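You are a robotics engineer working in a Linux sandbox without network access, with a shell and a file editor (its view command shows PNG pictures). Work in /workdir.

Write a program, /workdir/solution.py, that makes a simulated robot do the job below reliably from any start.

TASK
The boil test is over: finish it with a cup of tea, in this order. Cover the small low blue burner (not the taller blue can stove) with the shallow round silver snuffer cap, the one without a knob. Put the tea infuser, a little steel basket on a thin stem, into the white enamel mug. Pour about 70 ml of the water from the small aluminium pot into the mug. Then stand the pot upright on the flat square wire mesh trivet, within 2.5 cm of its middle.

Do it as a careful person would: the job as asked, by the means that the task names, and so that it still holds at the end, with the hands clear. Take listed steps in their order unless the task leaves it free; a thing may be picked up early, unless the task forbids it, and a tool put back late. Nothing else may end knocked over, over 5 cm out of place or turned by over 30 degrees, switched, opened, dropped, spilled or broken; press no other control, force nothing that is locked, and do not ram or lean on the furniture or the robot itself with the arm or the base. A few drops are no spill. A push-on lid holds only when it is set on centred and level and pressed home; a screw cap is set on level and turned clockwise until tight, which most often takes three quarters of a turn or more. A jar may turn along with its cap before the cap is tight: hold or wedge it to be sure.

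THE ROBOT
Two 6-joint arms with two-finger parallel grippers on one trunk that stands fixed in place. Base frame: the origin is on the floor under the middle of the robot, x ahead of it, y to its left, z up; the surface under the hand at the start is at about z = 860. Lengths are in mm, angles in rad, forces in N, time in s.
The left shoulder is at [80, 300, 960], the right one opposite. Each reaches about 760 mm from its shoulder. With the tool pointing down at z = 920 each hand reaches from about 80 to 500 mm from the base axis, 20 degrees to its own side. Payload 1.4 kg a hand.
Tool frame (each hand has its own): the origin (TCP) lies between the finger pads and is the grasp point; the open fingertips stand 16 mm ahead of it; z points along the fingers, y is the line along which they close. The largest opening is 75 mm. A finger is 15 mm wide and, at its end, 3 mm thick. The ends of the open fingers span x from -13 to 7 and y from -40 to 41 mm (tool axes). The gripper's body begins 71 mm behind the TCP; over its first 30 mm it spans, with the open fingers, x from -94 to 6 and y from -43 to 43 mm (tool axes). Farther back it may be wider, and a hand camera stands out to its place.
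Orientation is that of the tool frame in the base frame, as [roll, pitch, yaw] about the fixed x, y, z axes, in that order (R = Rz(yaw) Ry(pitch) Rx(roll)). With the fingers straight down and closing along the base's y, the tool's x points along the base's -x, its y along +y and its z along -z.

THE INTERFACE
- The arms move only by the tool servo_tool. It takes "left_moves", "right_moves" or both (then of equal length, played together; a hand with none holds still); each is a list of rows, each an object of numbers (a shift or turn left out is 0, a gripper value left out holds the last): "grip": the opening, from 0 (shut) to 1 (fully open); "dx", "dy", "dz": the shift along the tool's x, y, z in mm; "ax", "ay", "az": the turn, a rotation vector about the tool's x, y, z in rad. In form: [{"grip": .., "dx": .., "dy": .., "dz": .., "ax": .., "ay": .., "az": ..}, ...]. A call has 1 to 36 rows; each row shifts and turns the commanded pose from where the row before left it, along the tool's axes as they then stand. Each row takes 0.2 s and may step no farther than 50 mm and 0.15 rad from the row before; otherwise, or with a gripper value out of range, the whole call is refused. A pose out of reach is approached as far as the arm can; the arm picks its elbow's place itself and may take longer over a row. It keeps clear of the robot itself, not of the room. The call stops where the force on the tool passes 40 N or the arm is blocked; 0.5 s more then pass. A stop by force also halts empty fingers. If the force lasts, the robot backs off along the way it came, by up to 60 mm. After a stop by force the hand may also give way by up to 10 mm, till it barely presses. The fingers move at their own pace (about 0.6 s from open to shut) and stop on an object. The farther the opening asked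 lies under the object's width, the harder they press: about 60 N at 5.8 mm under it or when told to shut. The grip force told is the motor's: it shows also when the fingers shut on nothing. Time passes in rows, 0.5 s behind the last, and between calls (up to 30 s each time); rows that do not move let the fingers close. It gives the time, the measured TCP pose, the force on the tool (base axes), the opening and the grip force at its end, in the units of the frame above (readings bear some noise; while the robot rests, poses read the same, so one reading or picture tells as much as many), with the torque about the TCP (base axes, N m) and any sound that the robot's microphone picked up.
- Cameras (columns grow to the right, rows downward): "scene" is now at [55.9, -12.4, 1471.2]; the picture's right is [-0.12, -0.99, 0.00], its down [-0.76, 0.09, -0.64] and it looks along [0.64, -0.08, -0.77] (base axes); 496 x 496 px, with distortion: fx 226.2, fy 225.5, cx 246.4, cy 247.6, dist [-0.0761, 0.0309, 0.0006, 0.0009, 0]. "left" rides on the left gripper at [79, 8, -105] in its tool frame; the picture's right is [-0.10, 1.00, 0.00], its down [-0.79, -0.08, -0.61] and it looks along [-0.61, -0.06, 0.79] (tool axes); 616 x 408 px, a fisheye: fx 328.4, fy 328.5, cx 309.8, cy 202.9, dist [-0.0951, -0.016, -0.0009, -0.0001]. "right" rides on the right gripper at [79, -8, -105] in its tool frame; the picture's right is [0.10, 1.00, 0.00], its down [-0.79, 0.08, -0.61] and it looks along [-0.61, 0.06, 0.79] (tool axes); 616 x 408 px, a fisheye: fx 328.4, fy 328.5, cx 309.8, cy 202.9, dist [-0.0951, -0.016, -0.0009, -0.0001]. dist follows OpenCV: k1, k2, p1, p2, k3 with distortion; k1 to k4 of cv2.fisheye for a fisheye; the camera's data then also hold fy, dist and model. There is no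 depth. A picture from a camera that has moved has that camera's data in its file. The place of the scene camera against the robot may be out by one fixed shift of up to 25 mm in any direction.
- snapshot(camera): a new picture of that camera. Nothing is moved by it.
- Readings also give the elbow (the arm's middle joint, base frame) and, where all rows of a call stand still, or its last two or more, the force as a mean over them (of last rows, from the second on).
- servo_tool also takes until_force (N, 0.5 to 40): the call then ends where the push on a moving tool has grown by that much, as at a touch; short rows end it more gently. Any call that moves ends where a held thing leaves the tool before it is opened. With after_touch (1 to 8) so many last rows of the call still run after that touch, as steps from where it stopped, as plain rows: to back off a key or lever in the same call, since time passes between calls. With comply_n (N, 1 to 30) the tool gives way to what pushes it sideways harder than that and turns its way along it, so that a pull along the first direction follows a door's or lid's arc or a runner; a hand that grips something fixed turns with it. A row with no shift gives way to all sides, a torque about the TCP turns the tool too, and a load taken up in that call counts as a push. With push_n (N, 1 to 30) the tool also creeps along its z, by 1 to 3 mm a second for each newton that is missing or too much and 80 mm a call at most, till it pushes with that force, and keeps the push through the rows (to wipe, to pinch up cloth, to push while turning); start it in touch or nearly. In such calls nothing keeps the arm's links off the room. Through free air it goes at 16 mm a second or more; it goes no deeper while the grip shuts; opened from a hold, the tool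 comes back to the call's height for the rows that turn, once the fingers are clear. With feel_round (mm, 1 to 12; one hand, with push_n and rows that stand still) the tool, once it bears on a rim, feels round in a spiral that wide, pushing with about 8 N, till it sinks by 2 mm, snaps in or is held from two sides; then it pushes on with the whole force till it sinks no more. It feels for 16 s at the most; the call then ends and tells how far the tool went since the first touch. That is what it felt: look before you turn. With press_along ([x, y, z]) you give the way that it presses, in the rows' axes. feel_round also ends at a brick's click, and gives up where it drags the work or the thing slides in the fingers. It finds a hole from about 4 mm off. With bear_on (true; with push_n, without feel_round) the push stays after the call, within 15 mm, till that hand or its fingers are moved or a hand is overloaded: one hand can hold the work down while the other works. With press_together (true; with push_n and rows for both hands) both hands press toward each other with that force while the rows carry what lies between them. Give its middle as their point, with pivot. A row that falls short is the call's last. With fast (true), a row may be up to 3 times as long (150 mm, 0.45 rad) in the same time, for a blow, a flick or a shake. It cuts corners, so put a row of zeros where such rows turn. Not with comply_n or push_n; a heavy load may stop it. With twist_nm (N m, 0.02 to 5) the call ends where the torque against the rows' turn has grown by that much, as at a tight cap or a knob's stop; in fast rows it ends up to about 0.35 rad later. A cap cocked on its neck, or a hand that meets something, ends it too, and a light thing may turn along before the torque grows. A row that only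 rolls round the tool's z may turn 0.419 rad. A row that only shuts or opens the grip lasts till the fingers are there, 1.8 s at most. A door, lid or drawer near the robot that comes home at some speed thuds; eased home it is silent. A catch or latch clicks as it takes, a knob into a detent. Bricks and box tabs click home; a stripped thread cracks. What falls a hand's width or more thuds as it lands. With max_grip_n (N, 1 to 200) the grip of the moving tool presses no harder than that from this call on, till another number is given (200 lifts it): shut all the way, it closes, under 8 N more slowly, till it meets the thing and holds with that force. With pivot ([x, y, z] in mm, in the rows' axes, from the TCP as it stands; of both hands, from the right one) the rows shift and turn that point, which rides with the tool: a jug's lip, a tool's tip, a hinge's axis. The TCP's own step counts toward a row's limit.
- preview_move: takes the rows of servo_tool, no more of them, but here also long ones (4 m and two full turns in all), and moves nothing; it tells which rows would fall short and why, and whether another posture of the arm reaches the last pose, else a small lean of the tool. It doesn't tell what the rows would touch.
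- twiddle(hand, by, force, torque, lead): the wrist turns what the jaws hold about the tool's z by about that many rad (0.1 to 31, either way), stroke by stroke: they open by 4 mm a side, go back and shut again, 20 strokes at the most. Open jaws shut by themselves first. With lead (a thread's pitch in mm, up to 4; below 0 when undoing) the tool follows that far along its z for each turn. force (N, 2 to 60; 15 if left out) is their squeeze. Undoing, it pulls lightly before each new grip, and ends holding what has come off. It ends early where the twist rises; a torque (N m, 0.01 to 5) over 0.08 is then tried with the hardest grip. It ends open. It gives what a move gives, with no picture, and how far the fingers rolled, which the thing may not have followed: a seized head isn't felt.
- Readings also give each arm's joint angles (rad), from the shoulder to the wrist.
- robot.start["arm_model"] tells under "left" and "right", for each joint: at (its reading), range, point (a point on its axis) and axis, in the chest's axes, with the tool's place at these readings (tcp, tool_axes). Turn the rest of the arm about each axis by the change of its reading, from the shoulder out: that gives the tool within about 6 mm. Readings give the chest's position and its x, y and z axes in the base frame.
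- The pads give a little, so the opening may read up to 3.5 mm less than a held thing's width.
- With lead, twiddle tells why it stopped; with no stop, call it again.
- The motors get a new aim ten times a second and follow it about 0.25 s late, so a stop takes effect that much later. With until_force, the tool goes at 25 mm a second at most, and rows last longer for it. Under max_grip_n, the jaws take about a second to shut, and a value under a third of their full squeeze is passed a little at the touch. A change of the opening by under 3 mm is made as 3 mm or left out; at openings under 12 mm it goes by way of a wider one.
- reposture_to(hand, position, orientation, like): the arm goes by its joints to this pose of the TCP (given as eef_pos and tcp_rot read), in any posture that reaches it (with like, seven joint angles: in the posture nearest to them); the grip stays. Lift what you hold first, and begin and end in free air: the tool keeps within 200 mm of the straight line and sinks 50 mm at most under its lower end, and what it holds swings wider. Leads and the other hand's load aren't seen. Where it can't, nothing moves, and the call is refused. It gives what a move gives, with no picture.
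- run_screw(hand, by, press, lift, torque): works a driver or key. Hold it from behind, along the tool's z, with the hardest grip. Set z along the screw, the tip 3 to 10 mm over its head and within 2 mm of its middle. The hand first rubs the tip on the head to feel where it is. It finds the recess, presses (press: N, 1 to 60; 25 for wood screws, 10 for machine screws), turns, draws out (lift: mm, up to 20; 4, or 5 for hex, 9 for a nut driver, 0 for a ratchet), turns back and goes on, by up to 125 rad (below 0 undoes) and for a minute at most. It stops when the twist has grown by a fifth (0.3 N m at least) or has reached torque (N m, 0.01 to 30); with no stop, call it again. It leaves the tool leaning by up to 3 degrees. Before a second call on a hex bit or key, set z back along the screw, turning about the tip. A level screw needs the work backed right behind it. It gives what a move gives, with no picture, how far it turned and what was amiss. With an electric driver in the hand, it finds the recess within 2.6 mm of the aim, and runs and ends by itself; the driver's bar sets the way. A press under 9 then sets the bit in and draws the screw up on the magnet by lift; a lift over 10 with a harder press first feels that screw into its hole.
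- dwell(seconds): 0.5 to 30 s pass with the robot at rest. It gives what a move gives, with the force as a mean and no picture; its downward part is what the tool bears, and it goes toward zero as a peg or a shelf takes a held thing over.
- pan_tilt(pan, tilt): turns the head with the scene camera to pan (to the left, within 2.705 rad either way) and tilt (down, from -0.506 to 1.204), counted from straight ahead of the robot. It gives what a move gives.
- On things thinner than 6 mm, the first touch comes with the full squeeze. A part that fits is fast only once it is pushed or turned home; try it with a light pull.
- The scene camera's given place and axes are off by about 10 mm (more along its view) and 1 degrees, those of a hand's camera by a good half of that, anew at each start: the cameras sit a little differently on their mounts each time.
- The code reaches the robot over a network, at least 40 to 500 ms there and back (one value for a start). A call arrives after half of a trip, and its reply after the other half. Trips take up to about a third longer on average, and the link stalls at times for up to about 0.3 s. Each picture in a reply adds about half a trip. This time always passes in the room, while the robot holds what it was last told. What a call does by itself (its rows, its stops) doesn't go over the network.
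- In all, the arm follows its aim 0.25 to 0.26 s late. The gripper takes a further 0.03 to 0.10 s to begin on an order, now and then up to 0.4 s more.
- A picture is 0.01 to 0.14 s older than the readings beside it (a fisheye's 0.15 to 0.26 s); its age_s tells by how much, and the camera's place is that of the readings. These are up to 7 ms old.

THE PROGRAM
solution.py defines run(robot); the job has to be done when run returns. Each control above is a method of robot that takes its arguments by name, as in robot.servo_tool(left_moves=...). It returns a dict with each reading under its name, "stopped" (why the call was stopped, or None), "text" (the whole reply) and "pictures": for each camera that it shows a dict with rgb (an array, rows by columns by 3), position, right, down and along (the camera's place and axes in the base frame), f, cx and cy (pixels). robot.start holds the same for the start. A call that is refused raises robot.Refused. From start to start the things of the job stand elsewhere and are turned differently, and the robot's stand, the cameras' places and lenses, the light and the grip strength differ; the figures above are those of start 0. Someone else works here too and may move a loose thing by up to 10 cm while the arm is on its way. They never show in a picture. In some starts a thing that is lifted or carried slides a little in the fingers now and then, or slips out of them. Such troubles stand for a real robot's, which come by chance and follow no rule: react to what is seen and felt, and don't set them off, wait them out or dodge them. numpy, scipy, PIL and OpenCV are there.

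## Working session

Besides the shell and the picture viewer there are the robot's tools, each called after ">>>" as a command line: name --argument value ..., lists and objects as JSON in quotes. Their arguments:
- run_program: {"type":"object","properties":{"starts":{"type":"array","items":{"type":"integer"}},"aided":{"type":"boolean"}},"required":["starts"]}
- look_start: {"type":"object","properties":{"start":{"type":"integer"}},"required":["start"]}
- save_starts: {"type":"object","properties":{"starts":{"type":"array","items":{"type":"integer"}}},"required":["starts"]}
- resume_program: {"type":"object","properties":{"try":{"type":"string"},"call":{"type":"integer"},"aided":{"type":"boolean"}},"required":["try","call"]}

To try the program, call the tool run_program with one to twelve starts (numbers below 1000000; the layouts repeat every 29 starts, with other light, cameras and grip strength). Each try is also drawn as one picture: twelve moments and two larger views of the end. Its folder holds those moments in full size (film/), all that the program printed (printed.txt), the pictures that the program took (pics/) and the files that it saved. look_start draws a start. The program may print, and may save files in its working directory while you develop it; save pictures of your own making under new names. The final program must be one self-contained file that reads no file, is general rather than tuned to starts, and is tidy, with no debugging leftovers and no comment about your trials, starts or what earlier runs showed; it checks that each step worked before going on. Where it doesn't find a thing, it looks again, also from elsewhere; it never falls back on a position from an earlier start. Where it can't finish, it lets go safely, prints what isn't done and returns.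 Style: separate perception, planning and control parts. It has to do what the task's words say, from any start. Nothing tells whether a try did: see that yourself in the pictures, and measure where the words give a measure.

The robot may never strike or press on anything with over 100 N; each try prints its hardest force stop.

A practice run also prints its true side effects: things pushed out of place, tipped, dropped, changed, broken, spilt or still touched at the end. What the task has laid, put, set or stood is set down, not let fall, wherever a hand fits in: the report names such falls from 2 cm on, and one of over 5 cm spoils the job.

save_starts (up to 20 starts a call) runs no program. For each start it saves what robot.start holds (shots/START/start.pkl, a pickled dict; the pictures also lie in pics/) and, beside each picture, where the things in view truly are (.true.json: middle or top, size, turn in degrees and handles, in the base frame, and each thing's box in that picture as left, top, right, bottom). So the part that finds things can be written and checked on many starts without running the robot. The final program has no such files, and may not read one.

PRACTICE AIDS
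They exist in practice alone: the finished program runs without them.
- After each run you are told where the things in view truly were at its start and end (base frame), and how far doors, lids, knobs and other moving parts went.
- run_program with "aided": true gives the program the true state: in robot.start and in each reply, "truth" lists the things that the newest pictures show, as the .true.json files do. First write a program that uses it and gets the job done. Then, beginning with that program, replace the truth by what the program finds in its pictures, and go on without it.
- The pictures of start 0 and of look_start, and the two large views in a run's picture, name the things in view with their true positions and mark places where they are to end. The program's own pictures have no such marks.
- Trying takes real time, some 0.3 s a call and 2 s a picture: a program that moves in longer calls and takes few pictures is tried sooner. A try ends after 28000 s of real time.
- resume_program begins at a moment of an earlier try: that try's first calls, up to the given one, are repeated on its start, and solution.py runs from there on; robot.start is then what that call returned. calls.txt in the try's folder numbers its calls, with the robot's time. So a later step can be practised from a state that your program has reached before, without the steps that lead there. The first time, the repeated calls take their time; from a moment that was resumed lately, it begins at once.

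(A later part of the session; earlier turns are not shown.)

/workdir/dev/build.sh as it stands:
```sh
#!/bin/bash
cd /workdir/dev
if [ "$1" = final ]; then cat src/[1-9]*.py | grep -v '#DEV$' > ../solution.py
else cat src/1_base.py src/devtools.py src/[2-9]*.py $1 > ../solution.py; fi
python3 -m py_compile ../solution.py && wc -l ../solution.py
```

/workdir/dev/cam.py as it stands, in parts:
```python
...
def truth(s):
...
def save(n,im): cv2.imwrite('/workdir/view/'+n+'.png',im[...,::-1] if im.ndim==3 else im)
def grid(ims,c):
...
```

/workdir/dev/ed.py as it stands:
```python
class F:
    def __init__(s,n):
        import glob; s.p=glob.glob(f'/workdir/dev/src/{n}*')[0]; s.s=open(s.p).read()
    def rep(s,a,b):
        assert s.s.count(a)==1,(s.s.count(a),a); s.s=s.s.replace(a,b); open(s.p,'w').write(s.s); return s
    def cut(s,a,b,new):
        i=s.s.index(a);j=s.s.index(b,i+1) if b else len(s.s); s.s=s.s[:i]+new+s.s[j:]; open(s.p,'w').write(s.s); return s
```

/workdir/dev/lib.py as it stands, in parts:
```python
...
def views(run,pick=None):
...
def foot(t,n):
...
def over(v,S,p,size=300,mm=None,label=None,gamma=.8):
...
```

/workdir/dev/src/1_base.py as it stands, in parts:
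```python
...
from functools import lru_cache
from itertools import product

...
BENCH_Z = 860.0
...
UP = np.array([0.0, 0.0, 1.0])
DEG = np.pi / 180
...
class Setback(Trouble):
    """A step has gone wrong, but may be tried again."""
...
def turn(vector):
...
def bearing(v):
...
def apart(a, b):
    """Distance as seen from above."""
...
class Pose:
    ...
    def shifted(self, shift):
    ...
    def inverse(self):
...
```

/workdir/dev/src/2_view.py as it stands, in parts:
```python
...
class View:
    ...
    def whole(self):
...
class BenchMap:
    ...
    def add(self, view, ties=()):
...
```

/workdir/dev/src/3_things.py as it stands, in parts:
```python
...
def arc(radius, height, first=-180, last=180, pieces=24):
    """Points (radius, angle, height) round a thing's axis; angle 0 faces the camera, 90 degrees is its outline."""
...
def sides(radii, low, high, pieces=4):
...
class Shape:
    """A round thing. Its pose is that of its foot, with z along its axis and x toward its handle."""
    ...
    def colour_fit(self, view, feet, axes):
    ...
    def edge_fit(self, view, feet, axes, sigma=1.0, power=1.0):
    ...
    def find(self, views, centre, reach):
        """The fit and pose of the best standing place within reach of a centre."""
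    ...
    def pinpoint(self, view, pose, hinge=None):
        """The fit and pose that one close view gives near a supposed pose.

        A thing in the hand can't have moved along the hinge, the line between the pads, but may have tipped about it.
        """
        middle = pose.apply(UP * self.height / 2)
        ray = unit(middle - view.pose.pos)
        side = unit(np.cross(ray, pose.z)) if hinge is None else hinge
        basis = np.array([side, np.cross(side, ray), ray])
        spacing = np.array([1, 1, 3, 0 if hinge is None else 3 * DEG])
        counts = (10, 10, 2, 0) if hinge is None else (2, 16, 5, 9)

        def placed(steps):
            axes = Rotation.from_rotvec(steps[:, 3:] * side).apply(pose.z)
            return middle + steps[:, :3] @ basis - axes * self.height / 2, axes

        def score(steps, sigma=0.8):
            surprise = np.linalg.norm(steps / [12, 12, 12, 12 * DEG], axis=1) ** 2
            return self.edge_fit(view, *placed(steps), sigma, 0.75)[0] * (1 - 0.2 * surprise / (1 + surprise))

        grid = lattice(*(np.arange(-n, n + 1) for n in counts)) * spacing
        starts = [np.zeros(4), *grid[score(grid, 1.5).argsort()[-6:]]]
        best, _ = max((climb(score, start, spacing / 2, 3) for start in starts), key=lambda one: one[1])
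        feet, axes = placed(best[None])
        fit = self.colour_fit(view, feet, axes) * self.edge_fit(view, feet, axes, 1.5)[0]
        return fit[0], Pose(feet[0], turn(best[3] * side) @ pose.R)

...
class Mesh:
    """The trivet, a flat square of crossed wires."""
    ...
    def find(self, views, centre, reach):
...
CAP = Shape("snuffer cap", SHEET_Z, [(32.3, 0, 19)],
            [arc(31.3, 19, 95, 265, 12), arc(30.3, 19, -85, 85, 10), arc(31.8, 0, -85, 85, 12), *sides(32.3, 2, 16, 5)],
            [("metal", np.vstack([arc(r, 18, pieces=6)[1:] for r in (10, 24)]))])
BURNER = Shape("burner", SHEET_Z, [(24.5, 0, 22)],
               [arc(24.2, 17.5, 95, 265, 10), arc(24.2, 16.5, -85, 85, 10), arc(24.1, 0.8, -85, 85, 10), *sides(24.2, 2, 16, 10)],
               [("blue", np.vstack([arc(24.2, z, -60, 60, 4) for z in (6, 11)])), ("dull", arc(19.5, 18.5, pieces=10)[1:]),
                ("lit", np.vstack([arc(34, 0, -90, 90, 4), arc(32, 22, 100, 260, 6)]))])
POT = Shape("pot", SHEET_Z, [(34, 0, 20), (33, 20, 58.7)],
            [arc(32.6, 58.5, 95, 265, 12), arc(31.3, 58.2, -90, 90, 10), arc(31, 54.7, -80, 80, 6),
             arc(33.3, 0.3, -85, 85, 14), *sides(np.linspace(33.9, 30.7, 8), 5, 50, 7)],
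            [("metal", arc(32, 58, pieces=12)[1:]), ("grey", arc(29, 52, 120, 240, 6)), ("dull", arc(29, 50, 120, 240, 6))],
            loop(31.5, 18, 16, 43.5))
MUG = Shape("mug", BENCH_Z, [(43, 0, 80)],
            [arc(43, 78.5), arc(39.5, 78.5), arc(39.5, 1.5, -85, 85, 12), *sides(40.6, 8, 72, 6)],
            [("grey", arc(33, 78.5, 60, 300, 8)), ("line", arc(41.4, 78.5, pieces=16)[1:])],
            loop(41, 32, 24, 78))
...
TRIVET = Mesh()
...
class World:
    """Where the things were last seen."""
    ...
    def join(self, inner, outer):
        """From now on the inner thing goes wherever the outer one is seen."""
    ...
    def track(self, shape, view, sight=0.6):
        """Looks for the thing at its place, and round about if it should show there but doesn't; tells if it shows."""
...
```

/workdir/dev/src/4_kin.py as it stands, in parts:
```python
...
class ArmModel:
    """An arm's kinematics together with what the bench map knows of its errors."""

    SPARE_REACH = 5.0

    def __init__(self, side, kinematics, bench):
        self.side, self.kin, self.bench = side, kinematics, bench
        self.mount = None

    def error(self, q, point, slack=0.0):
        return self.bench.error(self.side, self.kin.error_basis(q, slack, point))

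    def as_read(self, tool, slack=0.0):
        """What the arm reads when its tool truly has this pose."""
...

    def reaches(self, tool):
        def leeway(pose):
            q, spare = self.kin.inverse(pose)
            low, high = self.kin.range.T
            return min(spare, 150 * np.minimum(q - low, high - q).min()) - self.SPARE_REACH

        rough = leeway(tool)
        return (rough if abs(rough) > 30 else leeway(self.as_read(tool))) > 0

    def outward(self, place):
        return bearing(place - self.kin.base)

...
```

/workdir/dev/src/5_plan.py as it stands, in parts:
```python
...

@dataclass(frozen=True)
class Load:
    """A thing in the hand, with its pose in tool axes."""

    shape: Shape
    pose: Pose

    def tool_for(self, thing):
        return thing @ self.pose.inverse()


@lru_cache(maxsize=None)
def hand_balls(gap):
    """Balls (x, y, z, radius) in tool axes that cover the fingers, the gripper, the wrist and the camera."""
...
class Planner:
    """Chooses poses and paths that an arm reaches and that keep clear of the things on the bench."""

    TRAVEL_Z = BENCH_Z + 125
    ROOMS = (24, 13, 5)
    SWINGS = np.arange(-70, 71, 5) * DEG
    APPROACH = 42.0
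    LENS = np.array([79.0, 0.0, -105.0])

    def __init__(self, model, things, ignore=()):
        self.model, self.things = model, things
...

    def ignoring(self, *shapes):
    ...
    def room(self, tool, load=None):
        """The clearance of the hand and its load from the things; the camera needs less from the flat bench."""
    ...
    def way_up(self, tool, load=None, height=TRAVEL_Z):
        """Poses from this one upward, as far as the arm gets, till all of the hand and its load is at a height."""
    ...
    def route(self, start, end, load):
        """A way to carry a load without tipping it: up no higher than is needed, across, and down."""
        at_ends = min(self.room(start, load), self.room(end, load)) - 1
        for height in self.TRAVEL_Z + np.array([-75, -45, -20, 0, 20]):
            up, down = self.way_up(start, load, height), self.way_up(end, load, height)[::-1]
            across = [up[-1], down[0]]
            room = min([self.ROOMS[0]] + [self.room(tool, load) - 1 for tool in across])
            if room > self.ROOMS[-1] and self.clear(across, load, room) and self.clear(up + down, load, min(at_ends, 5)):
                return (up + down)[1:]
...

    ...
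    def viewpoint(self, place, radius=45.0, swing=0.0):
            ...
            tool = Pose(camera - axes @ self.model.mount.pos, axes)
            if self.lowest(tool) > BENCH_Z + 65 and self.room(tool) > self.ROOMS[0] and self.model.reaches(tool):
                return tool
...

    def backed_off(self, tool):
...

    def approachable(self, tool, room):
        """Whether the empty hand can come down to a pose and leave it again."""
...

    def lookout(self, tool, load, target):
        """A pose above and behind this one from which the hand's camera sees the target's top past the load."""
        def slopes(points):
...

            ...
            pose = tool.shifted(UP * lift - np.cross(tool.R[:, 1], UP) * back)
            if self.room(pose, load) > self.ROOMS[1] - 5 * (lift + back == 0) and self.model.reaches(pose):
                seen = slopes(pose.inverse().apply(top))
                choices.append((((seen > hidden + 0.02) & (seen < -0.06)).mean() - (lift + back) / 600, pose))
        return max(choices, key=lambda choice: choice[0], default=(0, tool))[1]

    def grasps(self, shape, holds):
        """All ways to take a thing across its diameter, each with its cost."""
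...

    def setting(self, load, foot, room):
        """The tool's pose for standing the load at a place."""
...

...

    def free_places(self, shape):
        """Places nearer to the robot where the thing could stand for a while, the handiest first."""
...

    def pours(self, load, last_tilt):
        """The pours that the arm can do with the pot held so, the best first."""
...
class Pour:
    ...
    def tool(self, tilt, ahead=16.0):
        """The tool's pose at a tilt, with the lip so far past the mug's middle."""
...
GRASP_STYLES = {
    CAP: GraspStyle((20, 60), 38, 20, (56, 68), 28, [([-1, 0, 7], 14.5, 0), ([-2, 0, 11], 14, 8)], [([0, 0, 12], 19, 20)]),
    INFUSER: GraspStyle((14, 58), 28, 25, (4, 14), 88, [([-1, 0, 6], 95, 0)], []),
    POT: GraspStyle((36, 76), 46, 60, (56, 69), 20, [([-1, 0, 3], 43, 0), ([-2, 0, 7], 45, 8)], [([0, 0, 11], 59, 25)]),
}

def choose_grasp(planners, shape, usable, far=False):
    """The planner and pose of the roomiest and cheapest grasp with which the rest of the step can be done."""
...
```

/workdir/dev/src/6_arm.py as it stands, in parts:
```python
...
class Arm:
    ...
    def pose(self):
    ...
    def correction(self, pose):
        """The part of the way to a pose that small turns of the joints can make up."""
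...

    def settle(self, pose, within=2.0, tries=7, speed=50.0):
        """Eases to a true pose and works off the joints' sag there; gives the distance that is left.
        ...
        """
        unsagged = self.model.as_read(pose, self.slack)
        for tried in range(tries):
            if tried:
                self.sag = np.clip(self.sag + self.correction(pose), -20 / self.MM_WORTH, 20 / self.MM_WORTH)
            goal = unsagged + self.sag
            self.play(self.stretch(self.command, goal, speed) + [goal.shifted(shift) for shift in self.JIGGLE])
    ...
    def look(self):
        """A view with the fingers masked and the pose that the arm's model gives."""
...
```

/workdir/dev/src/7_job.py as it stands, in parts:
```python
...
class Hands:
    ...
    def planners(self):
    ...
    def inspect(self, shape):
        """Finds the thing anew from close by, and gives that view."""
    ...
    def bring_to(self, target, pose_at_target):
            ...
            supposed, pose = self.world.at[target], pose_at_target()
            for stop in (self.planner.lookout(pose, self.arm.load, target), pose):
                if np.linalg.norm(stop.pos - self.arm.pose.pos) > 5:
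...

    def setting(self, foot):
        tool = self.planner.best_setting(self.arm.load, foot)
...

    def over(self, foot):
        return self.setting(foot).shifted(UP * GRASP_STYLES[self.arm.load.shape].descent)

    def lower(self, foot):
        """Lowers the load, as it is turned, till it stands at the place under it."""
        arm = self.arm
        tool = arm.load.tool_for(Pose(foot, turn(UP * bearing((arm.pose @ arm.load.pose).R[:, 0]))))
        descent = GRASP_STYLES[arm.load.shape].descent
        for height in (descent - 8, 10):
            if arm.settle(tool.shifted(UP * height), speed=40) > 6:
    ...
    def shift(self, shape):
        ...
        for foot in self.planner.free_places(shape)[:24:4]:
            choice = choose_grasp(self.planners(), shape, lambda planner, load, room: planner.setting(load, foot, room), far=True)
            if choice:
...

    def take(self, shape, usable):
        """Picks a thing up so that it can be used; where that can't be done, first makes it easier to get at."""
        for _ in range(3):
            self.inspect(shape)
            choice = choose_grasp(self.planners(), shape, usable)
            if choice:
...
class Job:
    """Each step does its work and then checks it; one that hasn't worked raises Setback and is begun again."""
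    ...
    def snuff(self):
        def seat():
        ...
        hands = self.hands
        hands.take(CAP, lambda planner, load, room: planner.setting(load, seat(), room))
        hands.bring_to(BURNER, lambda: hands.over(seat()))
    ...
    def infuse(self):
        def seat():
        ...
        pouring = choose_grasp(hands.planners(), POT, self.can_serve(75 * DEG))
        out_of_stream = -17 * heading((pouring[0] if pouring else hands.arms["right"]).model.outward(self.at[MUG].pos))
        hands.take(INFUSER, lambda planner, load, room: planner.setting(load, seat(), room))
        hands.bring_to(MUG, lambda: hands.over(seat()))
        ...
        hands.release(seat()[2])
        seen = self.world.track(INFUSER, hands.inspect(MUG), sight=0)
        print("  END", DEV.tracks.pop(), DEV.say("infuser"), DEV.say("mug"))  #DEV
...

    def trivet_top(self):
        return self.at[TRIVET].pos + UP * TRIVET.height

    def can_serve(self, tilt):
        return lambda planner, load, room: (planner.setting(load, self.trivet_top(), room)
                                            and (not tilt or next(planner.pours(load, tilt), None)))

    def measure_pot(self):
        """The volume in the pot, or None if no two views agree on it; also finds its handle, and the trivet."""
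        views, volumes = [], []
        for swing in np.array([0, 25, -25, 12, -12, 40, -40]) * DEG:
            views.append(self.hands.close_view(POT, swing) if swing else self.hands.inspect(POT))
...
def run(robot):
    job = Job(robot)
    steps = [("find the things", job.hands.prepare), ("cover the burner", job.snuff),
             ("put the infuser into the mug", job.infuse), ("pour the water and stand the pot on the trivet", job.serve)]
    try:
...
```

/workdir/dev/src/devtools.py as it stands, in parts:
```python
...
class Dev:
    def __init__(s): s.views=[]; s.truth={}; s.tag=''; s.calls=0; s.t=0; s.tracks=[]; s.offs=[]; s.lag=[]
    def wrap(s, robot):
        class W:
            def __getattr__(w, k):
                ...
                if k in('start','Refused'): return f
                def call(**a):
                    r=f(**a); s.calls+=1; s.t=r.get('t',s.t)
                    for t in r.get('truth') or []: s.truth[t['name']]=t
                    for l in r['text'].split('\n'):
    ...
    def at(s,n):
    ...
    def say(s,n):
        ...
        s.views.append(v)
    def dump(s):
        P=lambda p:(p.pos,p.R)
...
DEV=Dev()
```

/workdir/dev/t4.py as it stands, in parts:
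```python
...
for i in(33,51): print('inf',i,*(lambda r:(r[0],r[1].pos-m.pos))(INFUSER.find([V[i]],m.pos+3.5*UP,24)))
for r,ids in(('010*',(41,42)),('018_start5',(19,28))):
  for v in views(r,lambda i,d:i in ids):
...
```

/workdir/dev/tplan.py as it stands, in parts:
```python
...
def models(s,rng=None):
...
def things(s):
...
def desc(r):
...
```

View /workdir/view/a.png

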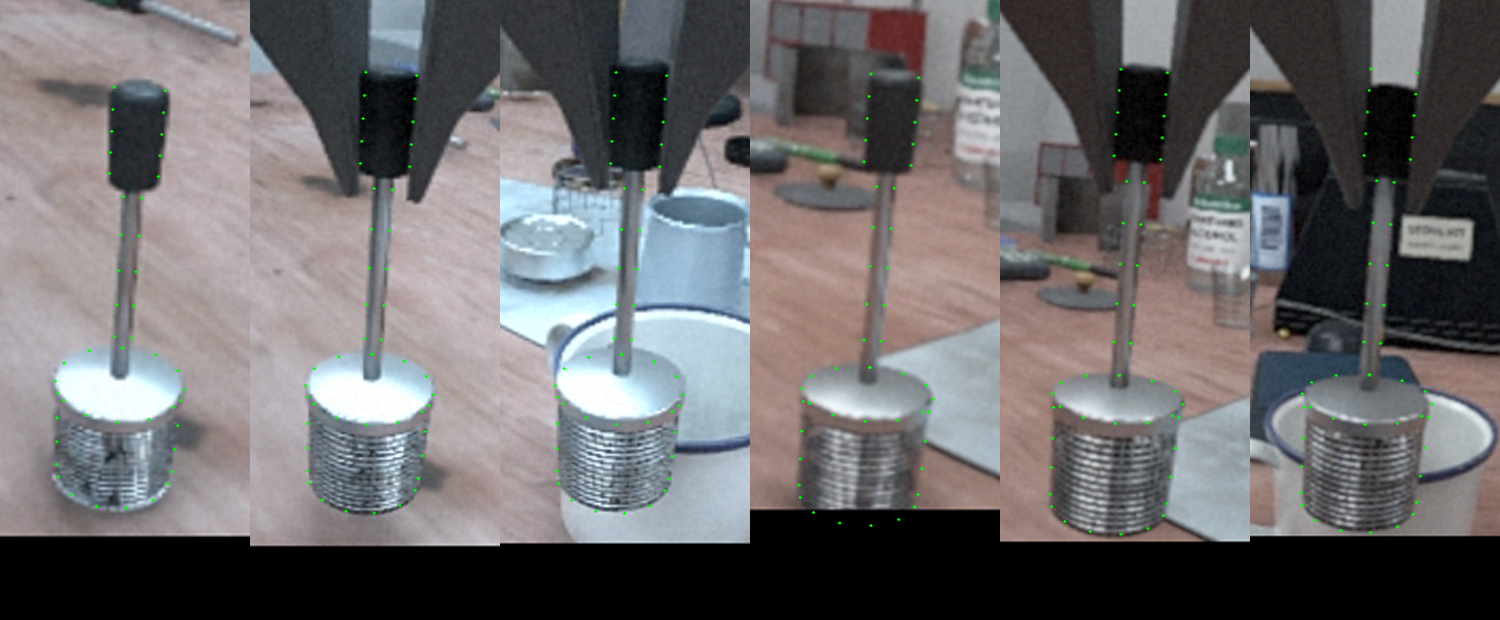

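```bash
cd /workdir/dev && python3 - <<'E'
from ed import F
F(3).cut('INFUSER = Shape(','TRIVET = Mesh()','''STEM = Shape("infuser's stem", BENCH_Z, [(2, 32, 83), (5, 83, 105)],
             [*sides(4.8, 85, 103, 4), arc(3.8, 104.8, 120, 240, 2), arc(4.4, 83.2, -60, 60, 2), *sides(1.8, 50, 80, 4)],
             [("dark", sides(0, 88, 101, 3)[0]), ("grey", sides(0, 88, 101, 3)[0]), ("lit", np.vstack(sides(11, 60, 100, 3)))])
INFUSER = Shape("infuser", BENCH_Z, [(14.5, 0, 32), *STEM.body],
                [arc(14.5, 31.5, pieces=12), arc(13.8, 0.5, -80, 80, 5), *sides(14, 3, 28, 3), *STEM.lines],
                [("metal", arc(9, 33, -130, 130, 6)), *STEM.colours])
''')
E
cat > t1.py <<'E'
from lib import *
ims=[]
for run in('019_start11','019_start1','019_start34','018_start5','018_start34'):
  o=[];oo=[]
  for v in views(run,lambda i,d:d['tag'].startswith('put') or i in(2,7)):
    if v.held:
        sup=v.tool@v.held;f,p=INFUSER.pinpoint(v.whole(),sup,hinge=v.tool.R[:,1]);oo.append(f"{f:.2f}/{p.pos[2]-v.truth['infuser']['foot_top_z'][0]:.0f}");continue
    m=foot(v.truth['mug'],'mug');fm,m=MUG.find([v],m,25)
    if fm<.3: continue
    f,p=STEM.find([v],m.pos+UP*3.5,28)
    inside=apart(foot(v.truth['infuser'],'infuser'),m.pos)<50
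    o.append(f"v{v.i} {'IN' if inside else 'out'} {f:.2f}"+(f" {(p.pos-m.pos)[:2].round()} {(foot(v.truth['infuser'],'infuser')-foot(v.truth['mug'],'mug'))[:2].round()}" if inside else ''))
    if inside and len(ims)<8 and f>.2: ims.append(over(v,STEM,p,300,60))
  print(run,*oo,'|',*o[:9])
save('a',grid(ims,4))
E
python3 t1.py
```

```text
019_start11 0.52/7 0.46/2 0.50/2 0.30/5 | v2 out 0.14 v7 out 0.32 v23 out 0.12 v30 IN 0.78 [-12.  12.] [-16.  12.]
019_start1 0.44/5 0.37/3 0.22/7 0.04/23 | v2 out 0.00 v7 out 0.10 v23 out 0.08 v25 out 0.00 v31 IN 0.76 [-10.  -2.] [-12.   0.] v33 IN 0.78 [-8. -1.] [-12.   0.] v34 IN 0.54 [-9. -2.] [-12.   0.] v35 IN 0.63 [-11.  -6.] [-12.   0.] v37 IN 0.60 [-10.  -6.] [-12.   0.]
019_start34 0.59/3 0.48/3 0.24/2 | v2 out 0.14 v18 out 0.00 v19 out 0.03 v24 IN 0.58 [-14.  -0.] [-18.  -2.] v25 IN 0.46 [-14.  -0.] [-18.  -2.] v26 IN 0.52 [-12.  -2.] [-18.  -2.] v28 IN 0.46 [-15.  -7.] [-18.  -2.] v29 IN 0.08 [ 10. -16.] [-18.  -2.] v33 IN 0.30 [-17.  -8.] [-18.  -2.]
018_start5 | v2 out 0.11
018_start34 | v2 out 0.14
```

```bash
cd /workdir/dev && python3 - <<'E'
from ed import F
F(3).rep('''        fit = self.colour_fit(view, feet, axes) * self.edge_fit(view, feet, axes, 1.5)[0]
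''','''        fit = self.edge_fit(view, feet, axes, 1.5)[0] * (self.colour_fit(view, feet, axes) if hinge is None else 0.85)
''')
f=F(4)
f.rep("    SPARE_REACH = 5.0\n\n","    SPARE_REACH = 4.0\n\n")
f.cut("    def reaches(self, tool):","    def outward(",'''    def reaches(self, tool, spare=SPARE_REACH):
        def leeway(pose):
            q, left = self.kin.inverse(pose)
            low, high = self.kin.range.T
            return min(left - spare, 150 * np.minimum(q - low, high - q).min() - min(spare, 7))

        rough = leeway(tool)
        return (rough if abs(rough) > 30 else leeway(self.as_read(tool))) > 0

''')
f=F(5)
f.rep('''@lru_cache(maxsize=None)
def hand_balls''','''@dataclass(frozen=True)
class Margin:
    room: float   # from the things round about
    reach: float  # left to the arm, which gets unsteady when it is stretched out


MARGINS = [Margin(*pair) for pair in [(24, 24), (13, 24), (24, 14), (13, 14), (13, 7), (6, 14), (6, 7)]]
LEAST_MARGIN = Margin(3, ArmModel.SPARE_REACH)


@lru_cache(maxsize=None)
def hand_balls''')
f.rep("    ROOMS = (24, 13, 5)\n","    AMPLE_ROOM, FAIR_ROOM, SCANT_ROOM = 24, 13, 5\n")
f.rep("min([self.ROOMS[0]] +","min([self.AMPLE_ROOM] +").rep("room > self.ROOMS[-1] and","room > self.SCANT_ROOM and")
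f.rep('''        at_ends = min(self.room(start, load), self.room(end, load)) - 1
''','''        at_ends = min(self.room(start, load) - 1, self.room(end, load) - 1, self.SCANT_ROOM)
''').rep("load, min(at_ends, 5))","load, at_ends)").rep("self.room(tool) > self.ROOMS[0]","self.room(tool) > self.AMPLE_ROOM")
f.cut("    def approachable(","    def lookout(",'''    def approachable(self, tool, margin):
        """Whether the empty hand can come down to a pose and leave it again."""
        if not self.model.reaches(tool, margin.reach) or self.room(tool) < margin.room:
            return False
        back = self.backed_off(tool)
        return back is not None and all(self.room(pose) >= margin.room for pose in self.way_up(back))

''')
f.rep('''    def lookout(self, tool, load, target):
        """A pose above and behind this one from''','''    def lookout(self, start, tool, load, target):
        """A pose on the way to this one, above and behind it, from''').rep("self.ROOMS[1] - 5 *","self.FAIR_ROOM - 5 *")
f.rep('''        return max(choices, key=lambda choice: choice[0], default=(0, tool))[1]
''','''        return next((pose for _, pose in sorted(choices, key=lambda choice: -choice[0])[:12]
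                     if self.route(start, pose, load) and self.route(pose, tool, load)), tool)
''')
f.cut("    def setting(","    def free_places(",'''    def over(self, load, foot, margin):
        """The tool's poses from which the load can be lowered to stand at a place, the best first."""
        stood = load.tool_for(Pose(np.zeros(3), np.eye(3)))
        facing_out = self.model.outward(foot) - bearing(np.cross(stood.R[:, 1], UP))
        planner = self.ignoring(load.shape, *(shape for shape, pose in self.things.items() if apart(pose.pos, foot) < 25))
        for swing in sorted(self.SWINGS, key=abs):
            tool = Pose(foot, turn(UP * (facing_out + swing))) @ stood
            above = tool.shifted(UP * GRASP_STYLES[load.shape].descent)
            if self.model.reaches(above, margin.reach) and planner.approachable(tool, margin):
                yield above

    def first_with_route(self, start, goals, load):
        return next((goal for goal in islice(goals, 6) if self.route(start, goal, load)), None)

''')
f.cut("def choose_grasp(",None,'''def choose_grasp(planners, shape, goals, far=False):
    """The planner and pose of the roomiest and cheapest grasp with which the thing can be taken to one of its goals."""
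    holds = GRASP_STYLES[shape].holds + GRASP_STYLES[shape].far_holds * far
    choices = [(cost, planner, tool) for planner in (one.ignoring(shape) for one in planners)
               for cost, tool in planner.grasps(shape, holds) if planner.model.kin.inverse(tool)[1] > -25]
    useless = set()
    for margin, (cost, planner, tool) in product(MARGINS, sorted(choices, key=lambda choice: choice[0])):
        load = Load(shape, tool.inverse() @ planner.things[shape])
        hold = (margin, planner, *load.pose.pos.round(1))
        if hold not in useless and planner.approachable(tool, margin):
            ends = list(islice(goals(planner, load, margin), 2))
            if not ends:
                useless.add(hold)
            elif planner.first_with_route(tool, ends, load):
                DEV.plan = (margin.room, margin.reach, round(cost))  #DEV
                return planner, tool
    return None


''')
f=F(6)
f.rep('''        unsagged = self.model.as_read(pose, self.slack)
        for tried in range(tries):
            if tried:
                self.sag = np.clip(self.sag + self.correction(pose), -20 / self.MM_WORTH, 20 / self.MM_WORTH)
''','''        unsagged, step = self.model.as_read(pose, self.slack), np.zeros(6)
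        for tried in range(tries):
            if tried:
                overshot = (self.correction(pose) * step)[:3].sum() < 0
                step = self.correction(pose) * (0.5 if overshot else 0.8)
                self.sag = np.clip(self.sag + step, -20 / self.MM_WORTH, 20 / self.MM_WORTH)
''').rep("within=2.0, tries=7","within=2.0, tries=9")
f=F(7)
f.rep("self.planner.lookout(pose, self.arm.load, target)","self.planner.lookout(self.arm.pose, pose, self.arm.load, target)")
f.cut("    def setting(self, foot):","    def lower(",'''    def over(self, foot):
        planner, arm = self.planner, self.arm
        for margin in MARGINS + [LEAST_MARGIN]:
            above = planner.first_with_route(arm.pose, planner.over(arm.load, foot, margin), arm.load)
            if above:
                return above
        raise Setback(f"the {arm.load.shape.name} can't be set down there as it is held")

''')
f.rep("lambda planner, load, room: planner.setting(load, foot, room), far=True)","lambda planner, load, margin: planner.over(load, foot, margin), far=True)")
f.rep('''    def take(self, shape, usable):
        """Picks a thing up so that it can be used; where''','''    def take(self, shape, goals):
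        """Picks a thing up so that it can be taken to a goal; where''').rep("choose_grasp(self.planners(), shape, usable)","choose_grasp(self.planners(), shape, goals)")
f.rep("hands.take(CAP, lambda planner, load, room: planner.setting(load, seat(), room))","hands.take(CAP, lambda planner, load, margin: planner.over(load, seat(), margin))")
f.rep("hands.take(INFUSER, lambda planner, load, room: planner.setting(load, seat(), room))","hands.take(INFUSER, lambda planner, load, margin: planner.over(load, seat(), margin))")
f.rep("out_of_stream = -17 *","out_of_stream = -14 *")
f.cut("        seen = self.world.track(INFUSER, hands.inspect(MUG), sight=0)","    def trivet_top",'''        view = hands.inspect(MUG)
        fit, seen = STEM.find([view], self.at[MUG].pos + UP * self.MUG_FLOOR, MUG.radius - INFUSER.radius)
        print(f"  END {fit:.2f}", DEV.say("infuser"), DEV.say("mug"))  #DEV
        if fit < World.SEEN:
            raise Setback("the infuser isn't in the mug")
        self.at[INFUSER] = seen
        self.world.join(INFUSER, MUG)

''')
f.cut("    def can_serve(self, tilt):","    def measure_pot",'''    def can_serve(self, tilt):
        """The goals for a pot that is first to be tipped so far over the mug."""
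        def goals(planner, load, margin):
            ends = list(islice(planner.over(load, self.trivet_top(), margin), 2))
            return ends if ends and (not tilt or any(planner.pours(load, tilt))) else []
        return goals

''')
F(1).rep("from itertools import product","from itertools import islice, product")
E
cat tplan.py
```

```text
from lib import *
def models(s,rng=None):
    st=start(s);bench=BenchMap(dict(left=Kinematics.ERROR_SPREADS,right=Kinematics.ERROR_SPREADS))
    M=[ArmModel(a,Kinematics(st['arm_model'][a],np.array(st['chest position'])),bench) for a in('left','right')]
    for m,y in zip(M,(8,-8)):
        m.mount=Pose(np.array([79.,y,-105]),np.eye(3))
        if rng: bench.belief[m.side]=(rng.normal(size=22)*Kinematics.ERROR_SPREADS*np.r_[[.5,.5,.5,1,1,1],[.3]*16],None)
    return M
def things(s):
    T=truth(s);return {S:Pose(foot(T[Dev.N[n]],n),turn(UP*DEG*(T[Dev.N[n]]['yaw']+120*(n=='pot')))) for n,S in SH.items()}
def desc(r):
    if not r:return 'NONE'
    p,t=r;return f"{p.model.side[0]} l{np.arccos(-t.z[2])/DEG:.0f} s{wrap(bearing(t.z)-p.model.outward(t.pos))/DEG:.0f} {DEV.plan}"
if __name__=='__main__':
  print(models(0)[0].kin.range.T,models(0)[0].kin.wrist)
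  for s in range(29):
    M=models(s);W=things(s);out=[];t0=time.time()
    P=lambda:[Planner(m,W) for m in M]
    out.append(desc(choose_grasp(P(),CAP,lambda p,l,r:p.ignoring(CAP,BURNER).setting(l,W[BURNER].pos+4*UP,r))));W[CAP]=W[BURNER].shifted(4*UP);t1=time.time()
    out.append(desc(choose_grasp(P(),INFUSER,lambda p,l,r:p.ignoring(INFUSER,MUG).setting(l,W[MUG].pos+4*UP,r))));W[INFUSER]=W[MUG].shifted(4*UP);t2=time.time()
    out.append(desc(choose_grasp(P(),POT,lambda p,l,r:p.setting(l,W[TRIVET].pos+2*UP,r) and next(p.pours(l,72*DEG),None))))
    print(s,' | '.join(out),np.diff([t0,t1,t2,time.time()]).round(1))
```

```bash
cd /workdir/dev && python3 - <<'E'
s=open('tplan.py').read()
i=s.index("if __name__")
s=s[:i]+'''if __name__=='__main__':
  for s in range(int(sys.argv[1]),29,2):
    M=models(s);W=things(s);out=[];t0=time.time()
    P=lambda:[Planner(m,W) for m in M]
    out.append(desc(choose_grasp(P(),CAP,lambda p,l,r:p.over(l,W[BURNER].pos+8*UP,r))));W[CAP]=W[BURNER].shifted(8*UP);t1=time.time()
    out.append(desc(choose_grasp(P(),INFUSER,lambda p,l,r:p.over(l,W[MUG].pos+[-14,0,4],r))));W[INFUSER]=W[MUG].shifted([-14,0,4]);t2=time.time()
    J=Job.__new__(Job);J.at=W
    out.append(desc(choose_grasp(P(),POT,J.can_serve(75*DEG))))
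    print(s,' | '.join(out).replace(', ',','),np.diff([t0,t1,t2,time.time()]).round())
'''
open('tplan.py','w').write(s)
s=open('src/devtools.py').read()
s=s.replace("s.lag=[]","s.lag=[]; s.states={}; s.job=None")
s=s.replace("""                def call(**a):
""","""                def call(**a):
                    if s.job: s.states[s.calls]=s.state()
""")
s=s.replace("    def dump(s):","""    def state(s):
        H=s.job.hands;P=lambda p:p and (p.pos.tolist(),p.R.tolist())
        return dict(at={k.name:P(p) for k,p in H.world.at.items()},joined={a.name:b.name for a,b in H.world.joined.items()},side=H.arm.side,taken=P(H.taken_at),
          belief={k:b[0].tolist() for k,b in H.bench.belief.items()},wood={k:w.tolist() for k,w in H.bench.wood.items()},
          arms={k:(P(a.command),a.sag.tolist(),a.load and (a.load.shape.name,P(a.load.pose)),P(a.model.mount)) for k,a in H.arms.items()})
    def restore(s,robot,d):
        J=Job(robot);H=J.hands;P=lambda p:p and Pose(np.array(p[0]),np.array(p[1]));B={S.name:S for S in(CAP,BURNER,POT,MUG,INFUSER,TRIVET)}
        H.world.at.update({B[k]:P(p) for k,p in d['at'].items()});H.world.joined={B[a]:B[b] for a,b in d['joined'].items()};H.arm=H.arms[d['side']];H.taken_at=P(d['taken'])
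        H.bench.belief={k:(np.array(b),np.zeros((len(b),)*2)) for k,b in d['belief'].items()};H.bench.wood={k:np.float32(w) for k,w in d['wood'].items()}
        H.located_view=lambda: H.arm.look()
        for k,(c,sag,l,m) in d['arms'].items():
            a=H.arms[k];a.command=P(c);a.sag=np.array(sag);a.load=l and Load(B[l[0]],P(l[1]));a.model.mount=P(m)
        return J
    def dump(s):
        pickle.dump(s.states,open('states.pkl','wb'))""")
open('src/devtools.py','w').write(s)
from ed import F
F(7).rep("    job = Job(robot)\n","    job = Job(robot)\n    DEV.job = job  #DEV\n")
E
cat > resume.sh <<'E'
#!/bin/bash
# resume.sh run call experiment.py
cd /workdir/dev
python3 -c "
import pickle;print('STATE =',pickle.load(open('/workdir/runs/$1/states.pkl','rb'))[$2])" > /tmp/st.py
cat $3 >> /tmp/st.py; ./build.sh /tmp/st.py
E
chmod +x resume.sh; (python3 tplan.py 0 > /tmp/p0 2>&1 & python3 tplan.py 1 > /tmp/p1 2>&1; wait); sort -n /tmp/p0 /tmp/p1
```

```text
0 r l52 s0 (13,14,22) | r l50 s0 (24,24,22) | r l46 s-15 (24,24,4) [2. 0. 0.]
1 l l48 s-55 (6,14,24) | r l56 s0 (24,24,28) | NONE [3. 0. 1.]
2 l l48 s-25 (24,24,16) | r l56 s0 (13,7,28) | r l54 s0 (24,24,8) [0. 1. 0.]
3 l l48 s0 (24,24,10) | r l28 s0 (24,24,0) | r l62 s20 (24,24,39) [0. 0. 0.]
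4 l l44 s0 (24,24,6) | r l40 s0 (24,24,12) | r l66 s30 (6,7,47) [0. 0. 1.]
5 l l50 s0 (24,24,12) | r l28 s0 (24,24,0) | r l48 s0 (24,24,2) [0. 0. 0.]
6 l l52 s0 (13,14,14) | r l32 s0 (24,24,4) | r l46 s10 (24,24,7) [1. 0. 0.]
7 l l46 s0 (24,24,8) | r l32 s0 (24,24,4) | r l62 s25 (24,24,30) [0. 0. 0.]
8 l l46 s0 (24,24,8) | r l56 s0 (13,7,28) | r l66 s-10 (6,7,35) [0. 1. 1.]
9 l l48 s-10 (24,24,12) | r l44 s0 (24,24,16) | NONE [0. 0. 0.]
10 l l46 s15 (13,24,12) | NONE | r l46 s0 (24,24,0) [1. 1. 0.]
11 l l52 s-10 (13,24,16) | r l44 s0 (24,24,16) | l l64 s-10 (13,7,38) [0. 0. 0.]
12 l l52 s0 (6,14,22) | r l48 s0 (24,24,20) | r l54 s0 (24,24,8) [1. 0. 0.]
13 l l52 s0 (13,14,14) | r l36 s0 (24,24,8) | r l46 s0 (24,24,0) [1. 0. 0.]
14 l l46 s0 (13,24,8) | r l32 s0 (24,24,4) | r l52 s0 (24,24,6) [1. 0. 0.]
15 l l42 s10 (24,24,6) | r l50 s0 (24,24,22) | r l52 s-5 (24,24,7) [0. 0. 0.]
16 l l52 s-51 (13,24,34) | l l52 s0 (24,24,24) | r l60 s0 (24,24,22) [1. 0. 0.]
17 l l40 s10 (24,24,4) | l l56 s0 (24,24,28) | NONE [0. 0. 1.]
18 NONE | r l56 s0 (13,7,28) | r l54 s0 (24,24,8) [2. 1. 0.]
19 l l50 s35 (24,24,21) | r l56 s0 (24,24,28) | r l60 s0 (24,24,14) [1. 0. 0.]
20 l l52 s0 (13,7,14) | r l46 s0 (24,24,18) | r l64 s-30 (13,14,46) [1. 0. 1.]
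21 l l50 s5 (24,24,13) | r l52 s0 (24,24,24) | r l62 s-25 (24,24,39) [0. 0. 0.]
22 l l44 s-20 (24,24,11) | l l38 s0 (24,24,10) | l l64 s-5 (13,24,33) [0. 0. 1.]
23 l l52 s10 (13,24,24) | r l44 s0 (24,24,16) | r l46 s-5 (24,24,9) [1. 0. 0.]
24 l l52 s-15 (13,24,18) | l l44 s0 (24,24,16) | l l62 s-15 (24,24,28) [0. 0. 0.]
25 l l52 s5 (13,24,23) | NONE | r l58 s0 (24,24,12) [1. 1. 0.]
26 l l52 s0 (13,7,14) | r l30 s0 (24,24,2) | r l46 s0 (24,24,0) [1. 0. 0.]
27 l l48 s0 (24,24,10) | r l28 s0 (24,24,0) | l l62 s0 (24,24,24) [0. 0. 0.]
28 r l48 s0 (24,24,10) | r l28 s0 (24,24,0) | r l64 s25 (13,24,45) [0. 0. 0.]
```

```bash
cd /workdir/dev && ./build.sh
```

```text
1835 ../solution.py
```

>>> run_program --starts '[11,17,25]' --aided true

```text
start 11: the program ran to its end; ended at 412 s after 244 calls; force stops 0; side effects: none; picture: runs/022_start11/film.png
truly, at the start (base frame, mm): silver snuffer cap middle [683.0, 219.0, 871.0], turned -7.0 degrees; small blue burner middle [700.0, 145.0, 873.0], turned -90.0 degrees; steel tea infuser middle [426.0, 180.0, 912.0], turned -89.0 degrees; enamel mug middle [560.0, -24.0, 900.0], turned 75.0 degrees; aluminium pot middle [734.0, 50.0, 891.0], turned 159.0 degrees; mesh trivet top top [545.0, 130.0, 862.0], turned -90.0 degrees; square mesh trivet middle [545.0, 130.0, 861.0], turned -90.0 degrees; teaspoon middle [655.0, -400.0, 867.0], turned -87.0 degrees; aluminium heat sheet middle [744.0, 130.0, 861.0], turned -90.0 degrees; scale power button middle [719.0, -82.0, 876.0], slid to -0.0 (shut 0.0, open 2.0); sponge middle [690.0, -565.0, 876.0]; white bottle cap middle [790.0, -245.0, 867.0], turned -90.0 degrees; lighter trigger middle [667.0, 590.0, 881.0], slid to -0.0 (shut 0.0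, open 3.0); green long lighter middle [669.0, 563.0, 870.0], turned -86.0 degrees; small mesh pot stand middle [789.0, 168.0, 880.0], turned -62.0 degrees; black digital scale middle [786.0, -107.0, 869.0], turned -74.0 degrees
truly, at the end (base frame, mm): silver snuffer cap middle [697.0, 146.0, 879.0], turned -9.0 degrees; small blue burner middle [700.0, 145.0, 873.0], turned -90.0 degrees; steel tea infuser middle [554.0, -30.0, 916.0], turned -112.0 degrees; enamel mug middle [560.0, -24.0, 900.0], turned 75.0 degrees; aluminium pot middle [548.0, 126.0, 891.0], turned 165.0 degrees; mesh trivet top top [545.0, 130.0, 862.0], turned -90.0 degrees; teaspoon middle [655.0, -400.0, 867.0], turned -87.0 degrees; square mesh trivet middle [545.0, 130.0, 861.0], turned -90.0 degrees; sponge middle [690.0, -565.0, 876.0]; green long lighter middle [669.0, 563.0, 870.0], turned -86.0 degrees
truly, parts that move: scale power button slides from 0 (shut) to 2 (open) mm: -0 at the start, -0 to -0 on the way, -0 at the end; lighter trigger slides from 0 (shut) to 3 (open) mm: -0 at the start, -0 to -0 on the way, -0 at the end; scale tare button slides from 0 (shut) to 2 (open) mm: -0 at the start, -0 to -0 on the way, -0 at the end

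start 17: the program ran to its end; ended at 499 s after 307 calls; force stops 0; side effects: none; picture: runs/022_start17/film.png
truly, at the start (base frame, mm): silver snuffer cap middle [632.0, 180.0, 871.0], turned 20.0 degrees; small blue burner middle [619.0, 71.0, 873.0], turned 68.0 degrees; steel tea infuser middle [484.0, 238.0, 912.0], turned 171.0 degrees; enamel mug middle [436.0, -175.0, 900.0], turned 162.0 degrees; aluminium pot middle [727.0, 8.0, 891.0], turned 74.0 degrees; mesh trivet top top [495.0, 80.0, 862.0], turned -90.0 degrees; teaspoon middle [605.0, -450.0, 867.0], turned -87.0 degrees; square mesh trivet middle [495.0, 80.0, 861.0], turned -90.0 degrees; scale tare button middle [693.0, -215.0, 876.0], slid to -0.0 (shut 0.0, open 2.0); scale power button middle [669.0, -132.0, 876.0], slid to -0.0 (shut 0.0, open 2.0); white bottle cap middle [740.0, -295.0, 867.0], turned -90.0 degrees; black digital scale middle [736.0, -157.0, 869.0], turned -74.0 degrees; lighter trigger middle [617.0, 540.0, 881.0], slid to -0.0 (shut 0.0, open 3.0); sponge middle [640.0, -615.0, 876.0]; green long lighter middle [619.0, 513.0, 870.0], turned -86.0 degrees; aluminium heat sheet middle [694.0, 80.0, 861.0], turned -90.0 degrees
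truly, at the end (base frame, mm): silver snuffer cap middle [622.0, 67.0, 879.0], turned -1.0 degrees; small blue burner middle [619.0, 71.0, 873.0], turned 68.0 degrees; steel tea infuser middle [438.0, -180.0, 916.0], turned 126.0 degrees; enamel mug middle [436.0, -175.0, 900.0], turned 162.0 degrees; aluminium pot middle [495.0, 86.0, 891.0], turned 82.0 degrees; mesh trivet top top [495.0, 80.0, 862.0], turned -90.0 degrees; teaspoon middle [605.0, -450.0, 867.0], turned -87.0 degrees; green long lighter middle [619.0, 513.0, 870.0], turned -86.0 degrees; sponge middle [640.0, -615.0, 876.0]; square mesh trivet middle [495.0, 80.0, 861.0], turned -90.0 degrees
truly, parts that move: scale tare button slides from 0 (shut) to 2 (open) mm: -0 at the start, -0 to -0 on the way, -0 at the end; scale power button slides from 0 (shut) to 2 (open) mm: -0 at the start, -0 to -0 on the way, -0 at the end; lighter trigger slides from 0 (shut) to 3 (open) mm: -0 at the start, -0 to -0 on the way, -0 at the end; thermometer power button slides from 0 (shut) to 2 (open) mm: -0 at the start, -0 to -0 on the way, -0 at the end; stopwatch start button slides from 0 (shut) to 2 (open) mm: -0 at the start, -0 to -0 on the way, -0 at the end

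start 25: the program ran to its end; ended at 553 s after 305 calls; force stops 0; side effects: none; picture: runs/022_start25/film.png
truly, at the start (base frame, mm): silver snuffer cap middle [680.0, 168.0, 871.0], turned -71.0 degrees; small blue burner middle [687.0, 82.0, 873.0], turned -114.0 degrees; steel tea infuser middle [485.0, 232.0, 912.0], turned 49.0 degrees; enamel mug middle [558.0, -264.0, 900.0], turned -4.0 degrees; aluminium pot middle [694.0, -59.0, 891.0], turned 92.0 degrees; mesh trivet top top [545.0, 30.0, 862.0], turned -90.0 degrees; scale power button middle [719.0, -182.0, 876.0], slid to -0.0 (shut 0.0, open 2.0); teaspoon middle [655.0, -500.0, 867.0], turned -87.0 degrees; scale tare button middle [743.0, -265.0, 876.0], slid to -0.0 (shut 0.0, open 2.0); square mesh trivet middle [545.0, 30.0, 861.0], turned -90.0 degrees; white bottle cap middle [790.0, -345.0, 867.0], turned -90.0 degrees; black digital scale middle [786.0, -207.0, 869.0], turned -74.0 degrees; lighter trigger middle [667.0, 490.0, 881.0], slid to -0.0 (shut 0.0, open 3.0); green long lighter middle [669.0, 463.0, 870.0], turned -86.0 degrees
truly, at the end (base frame, mm): silver snuffer cap middle [686.0, 83.0, 879.0], turned -88.0 degrees; small blue burner middle [687.0, 82.0, 873.0], turned -114.0 degrees; steel tea infuser middle [530.0, -267.0, 916.0], turned -20.0 degrees; enamel mug middle [558.0, -264.0, 900.0], turned -4.0 degrees; aluminium pot middle [546.0, 32.0, 891.0], turned 109.0 degrees; mesh trivet top top [545.0, 30.0, 862.0], turned -90.0 degrees; green long lighter middle [669.0, 463.0, 870.0], turned -86.0 degrees; teaspoon middle [655.0, -500.0, 867.0], turned -87.0 degrees
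truly, parts that move: scale power button slides from 0 (shut) to 2 (open) mm: -0 at the start, -0 to -0 on the way, -0 at the end; scale tare button slides from 0 (shut) to 2 (open) mm: -0 at the start, -0 to -0 on the way, -0 at the end; lighter trigger slides from 0 (shut) to 3 (open) mm: -0 at the start, -0 to -0 on the way, -0 at the end; stopwatch start button slides from 0 (shut) to 2 (open) mm: -0 at the start, -0 to -0 on the way, -0 at the end; stopwatch reset button slides from 0 (shut) to 2 (open) mm: -0 at the start, -0 to -0 on the way, -0 at the end
```

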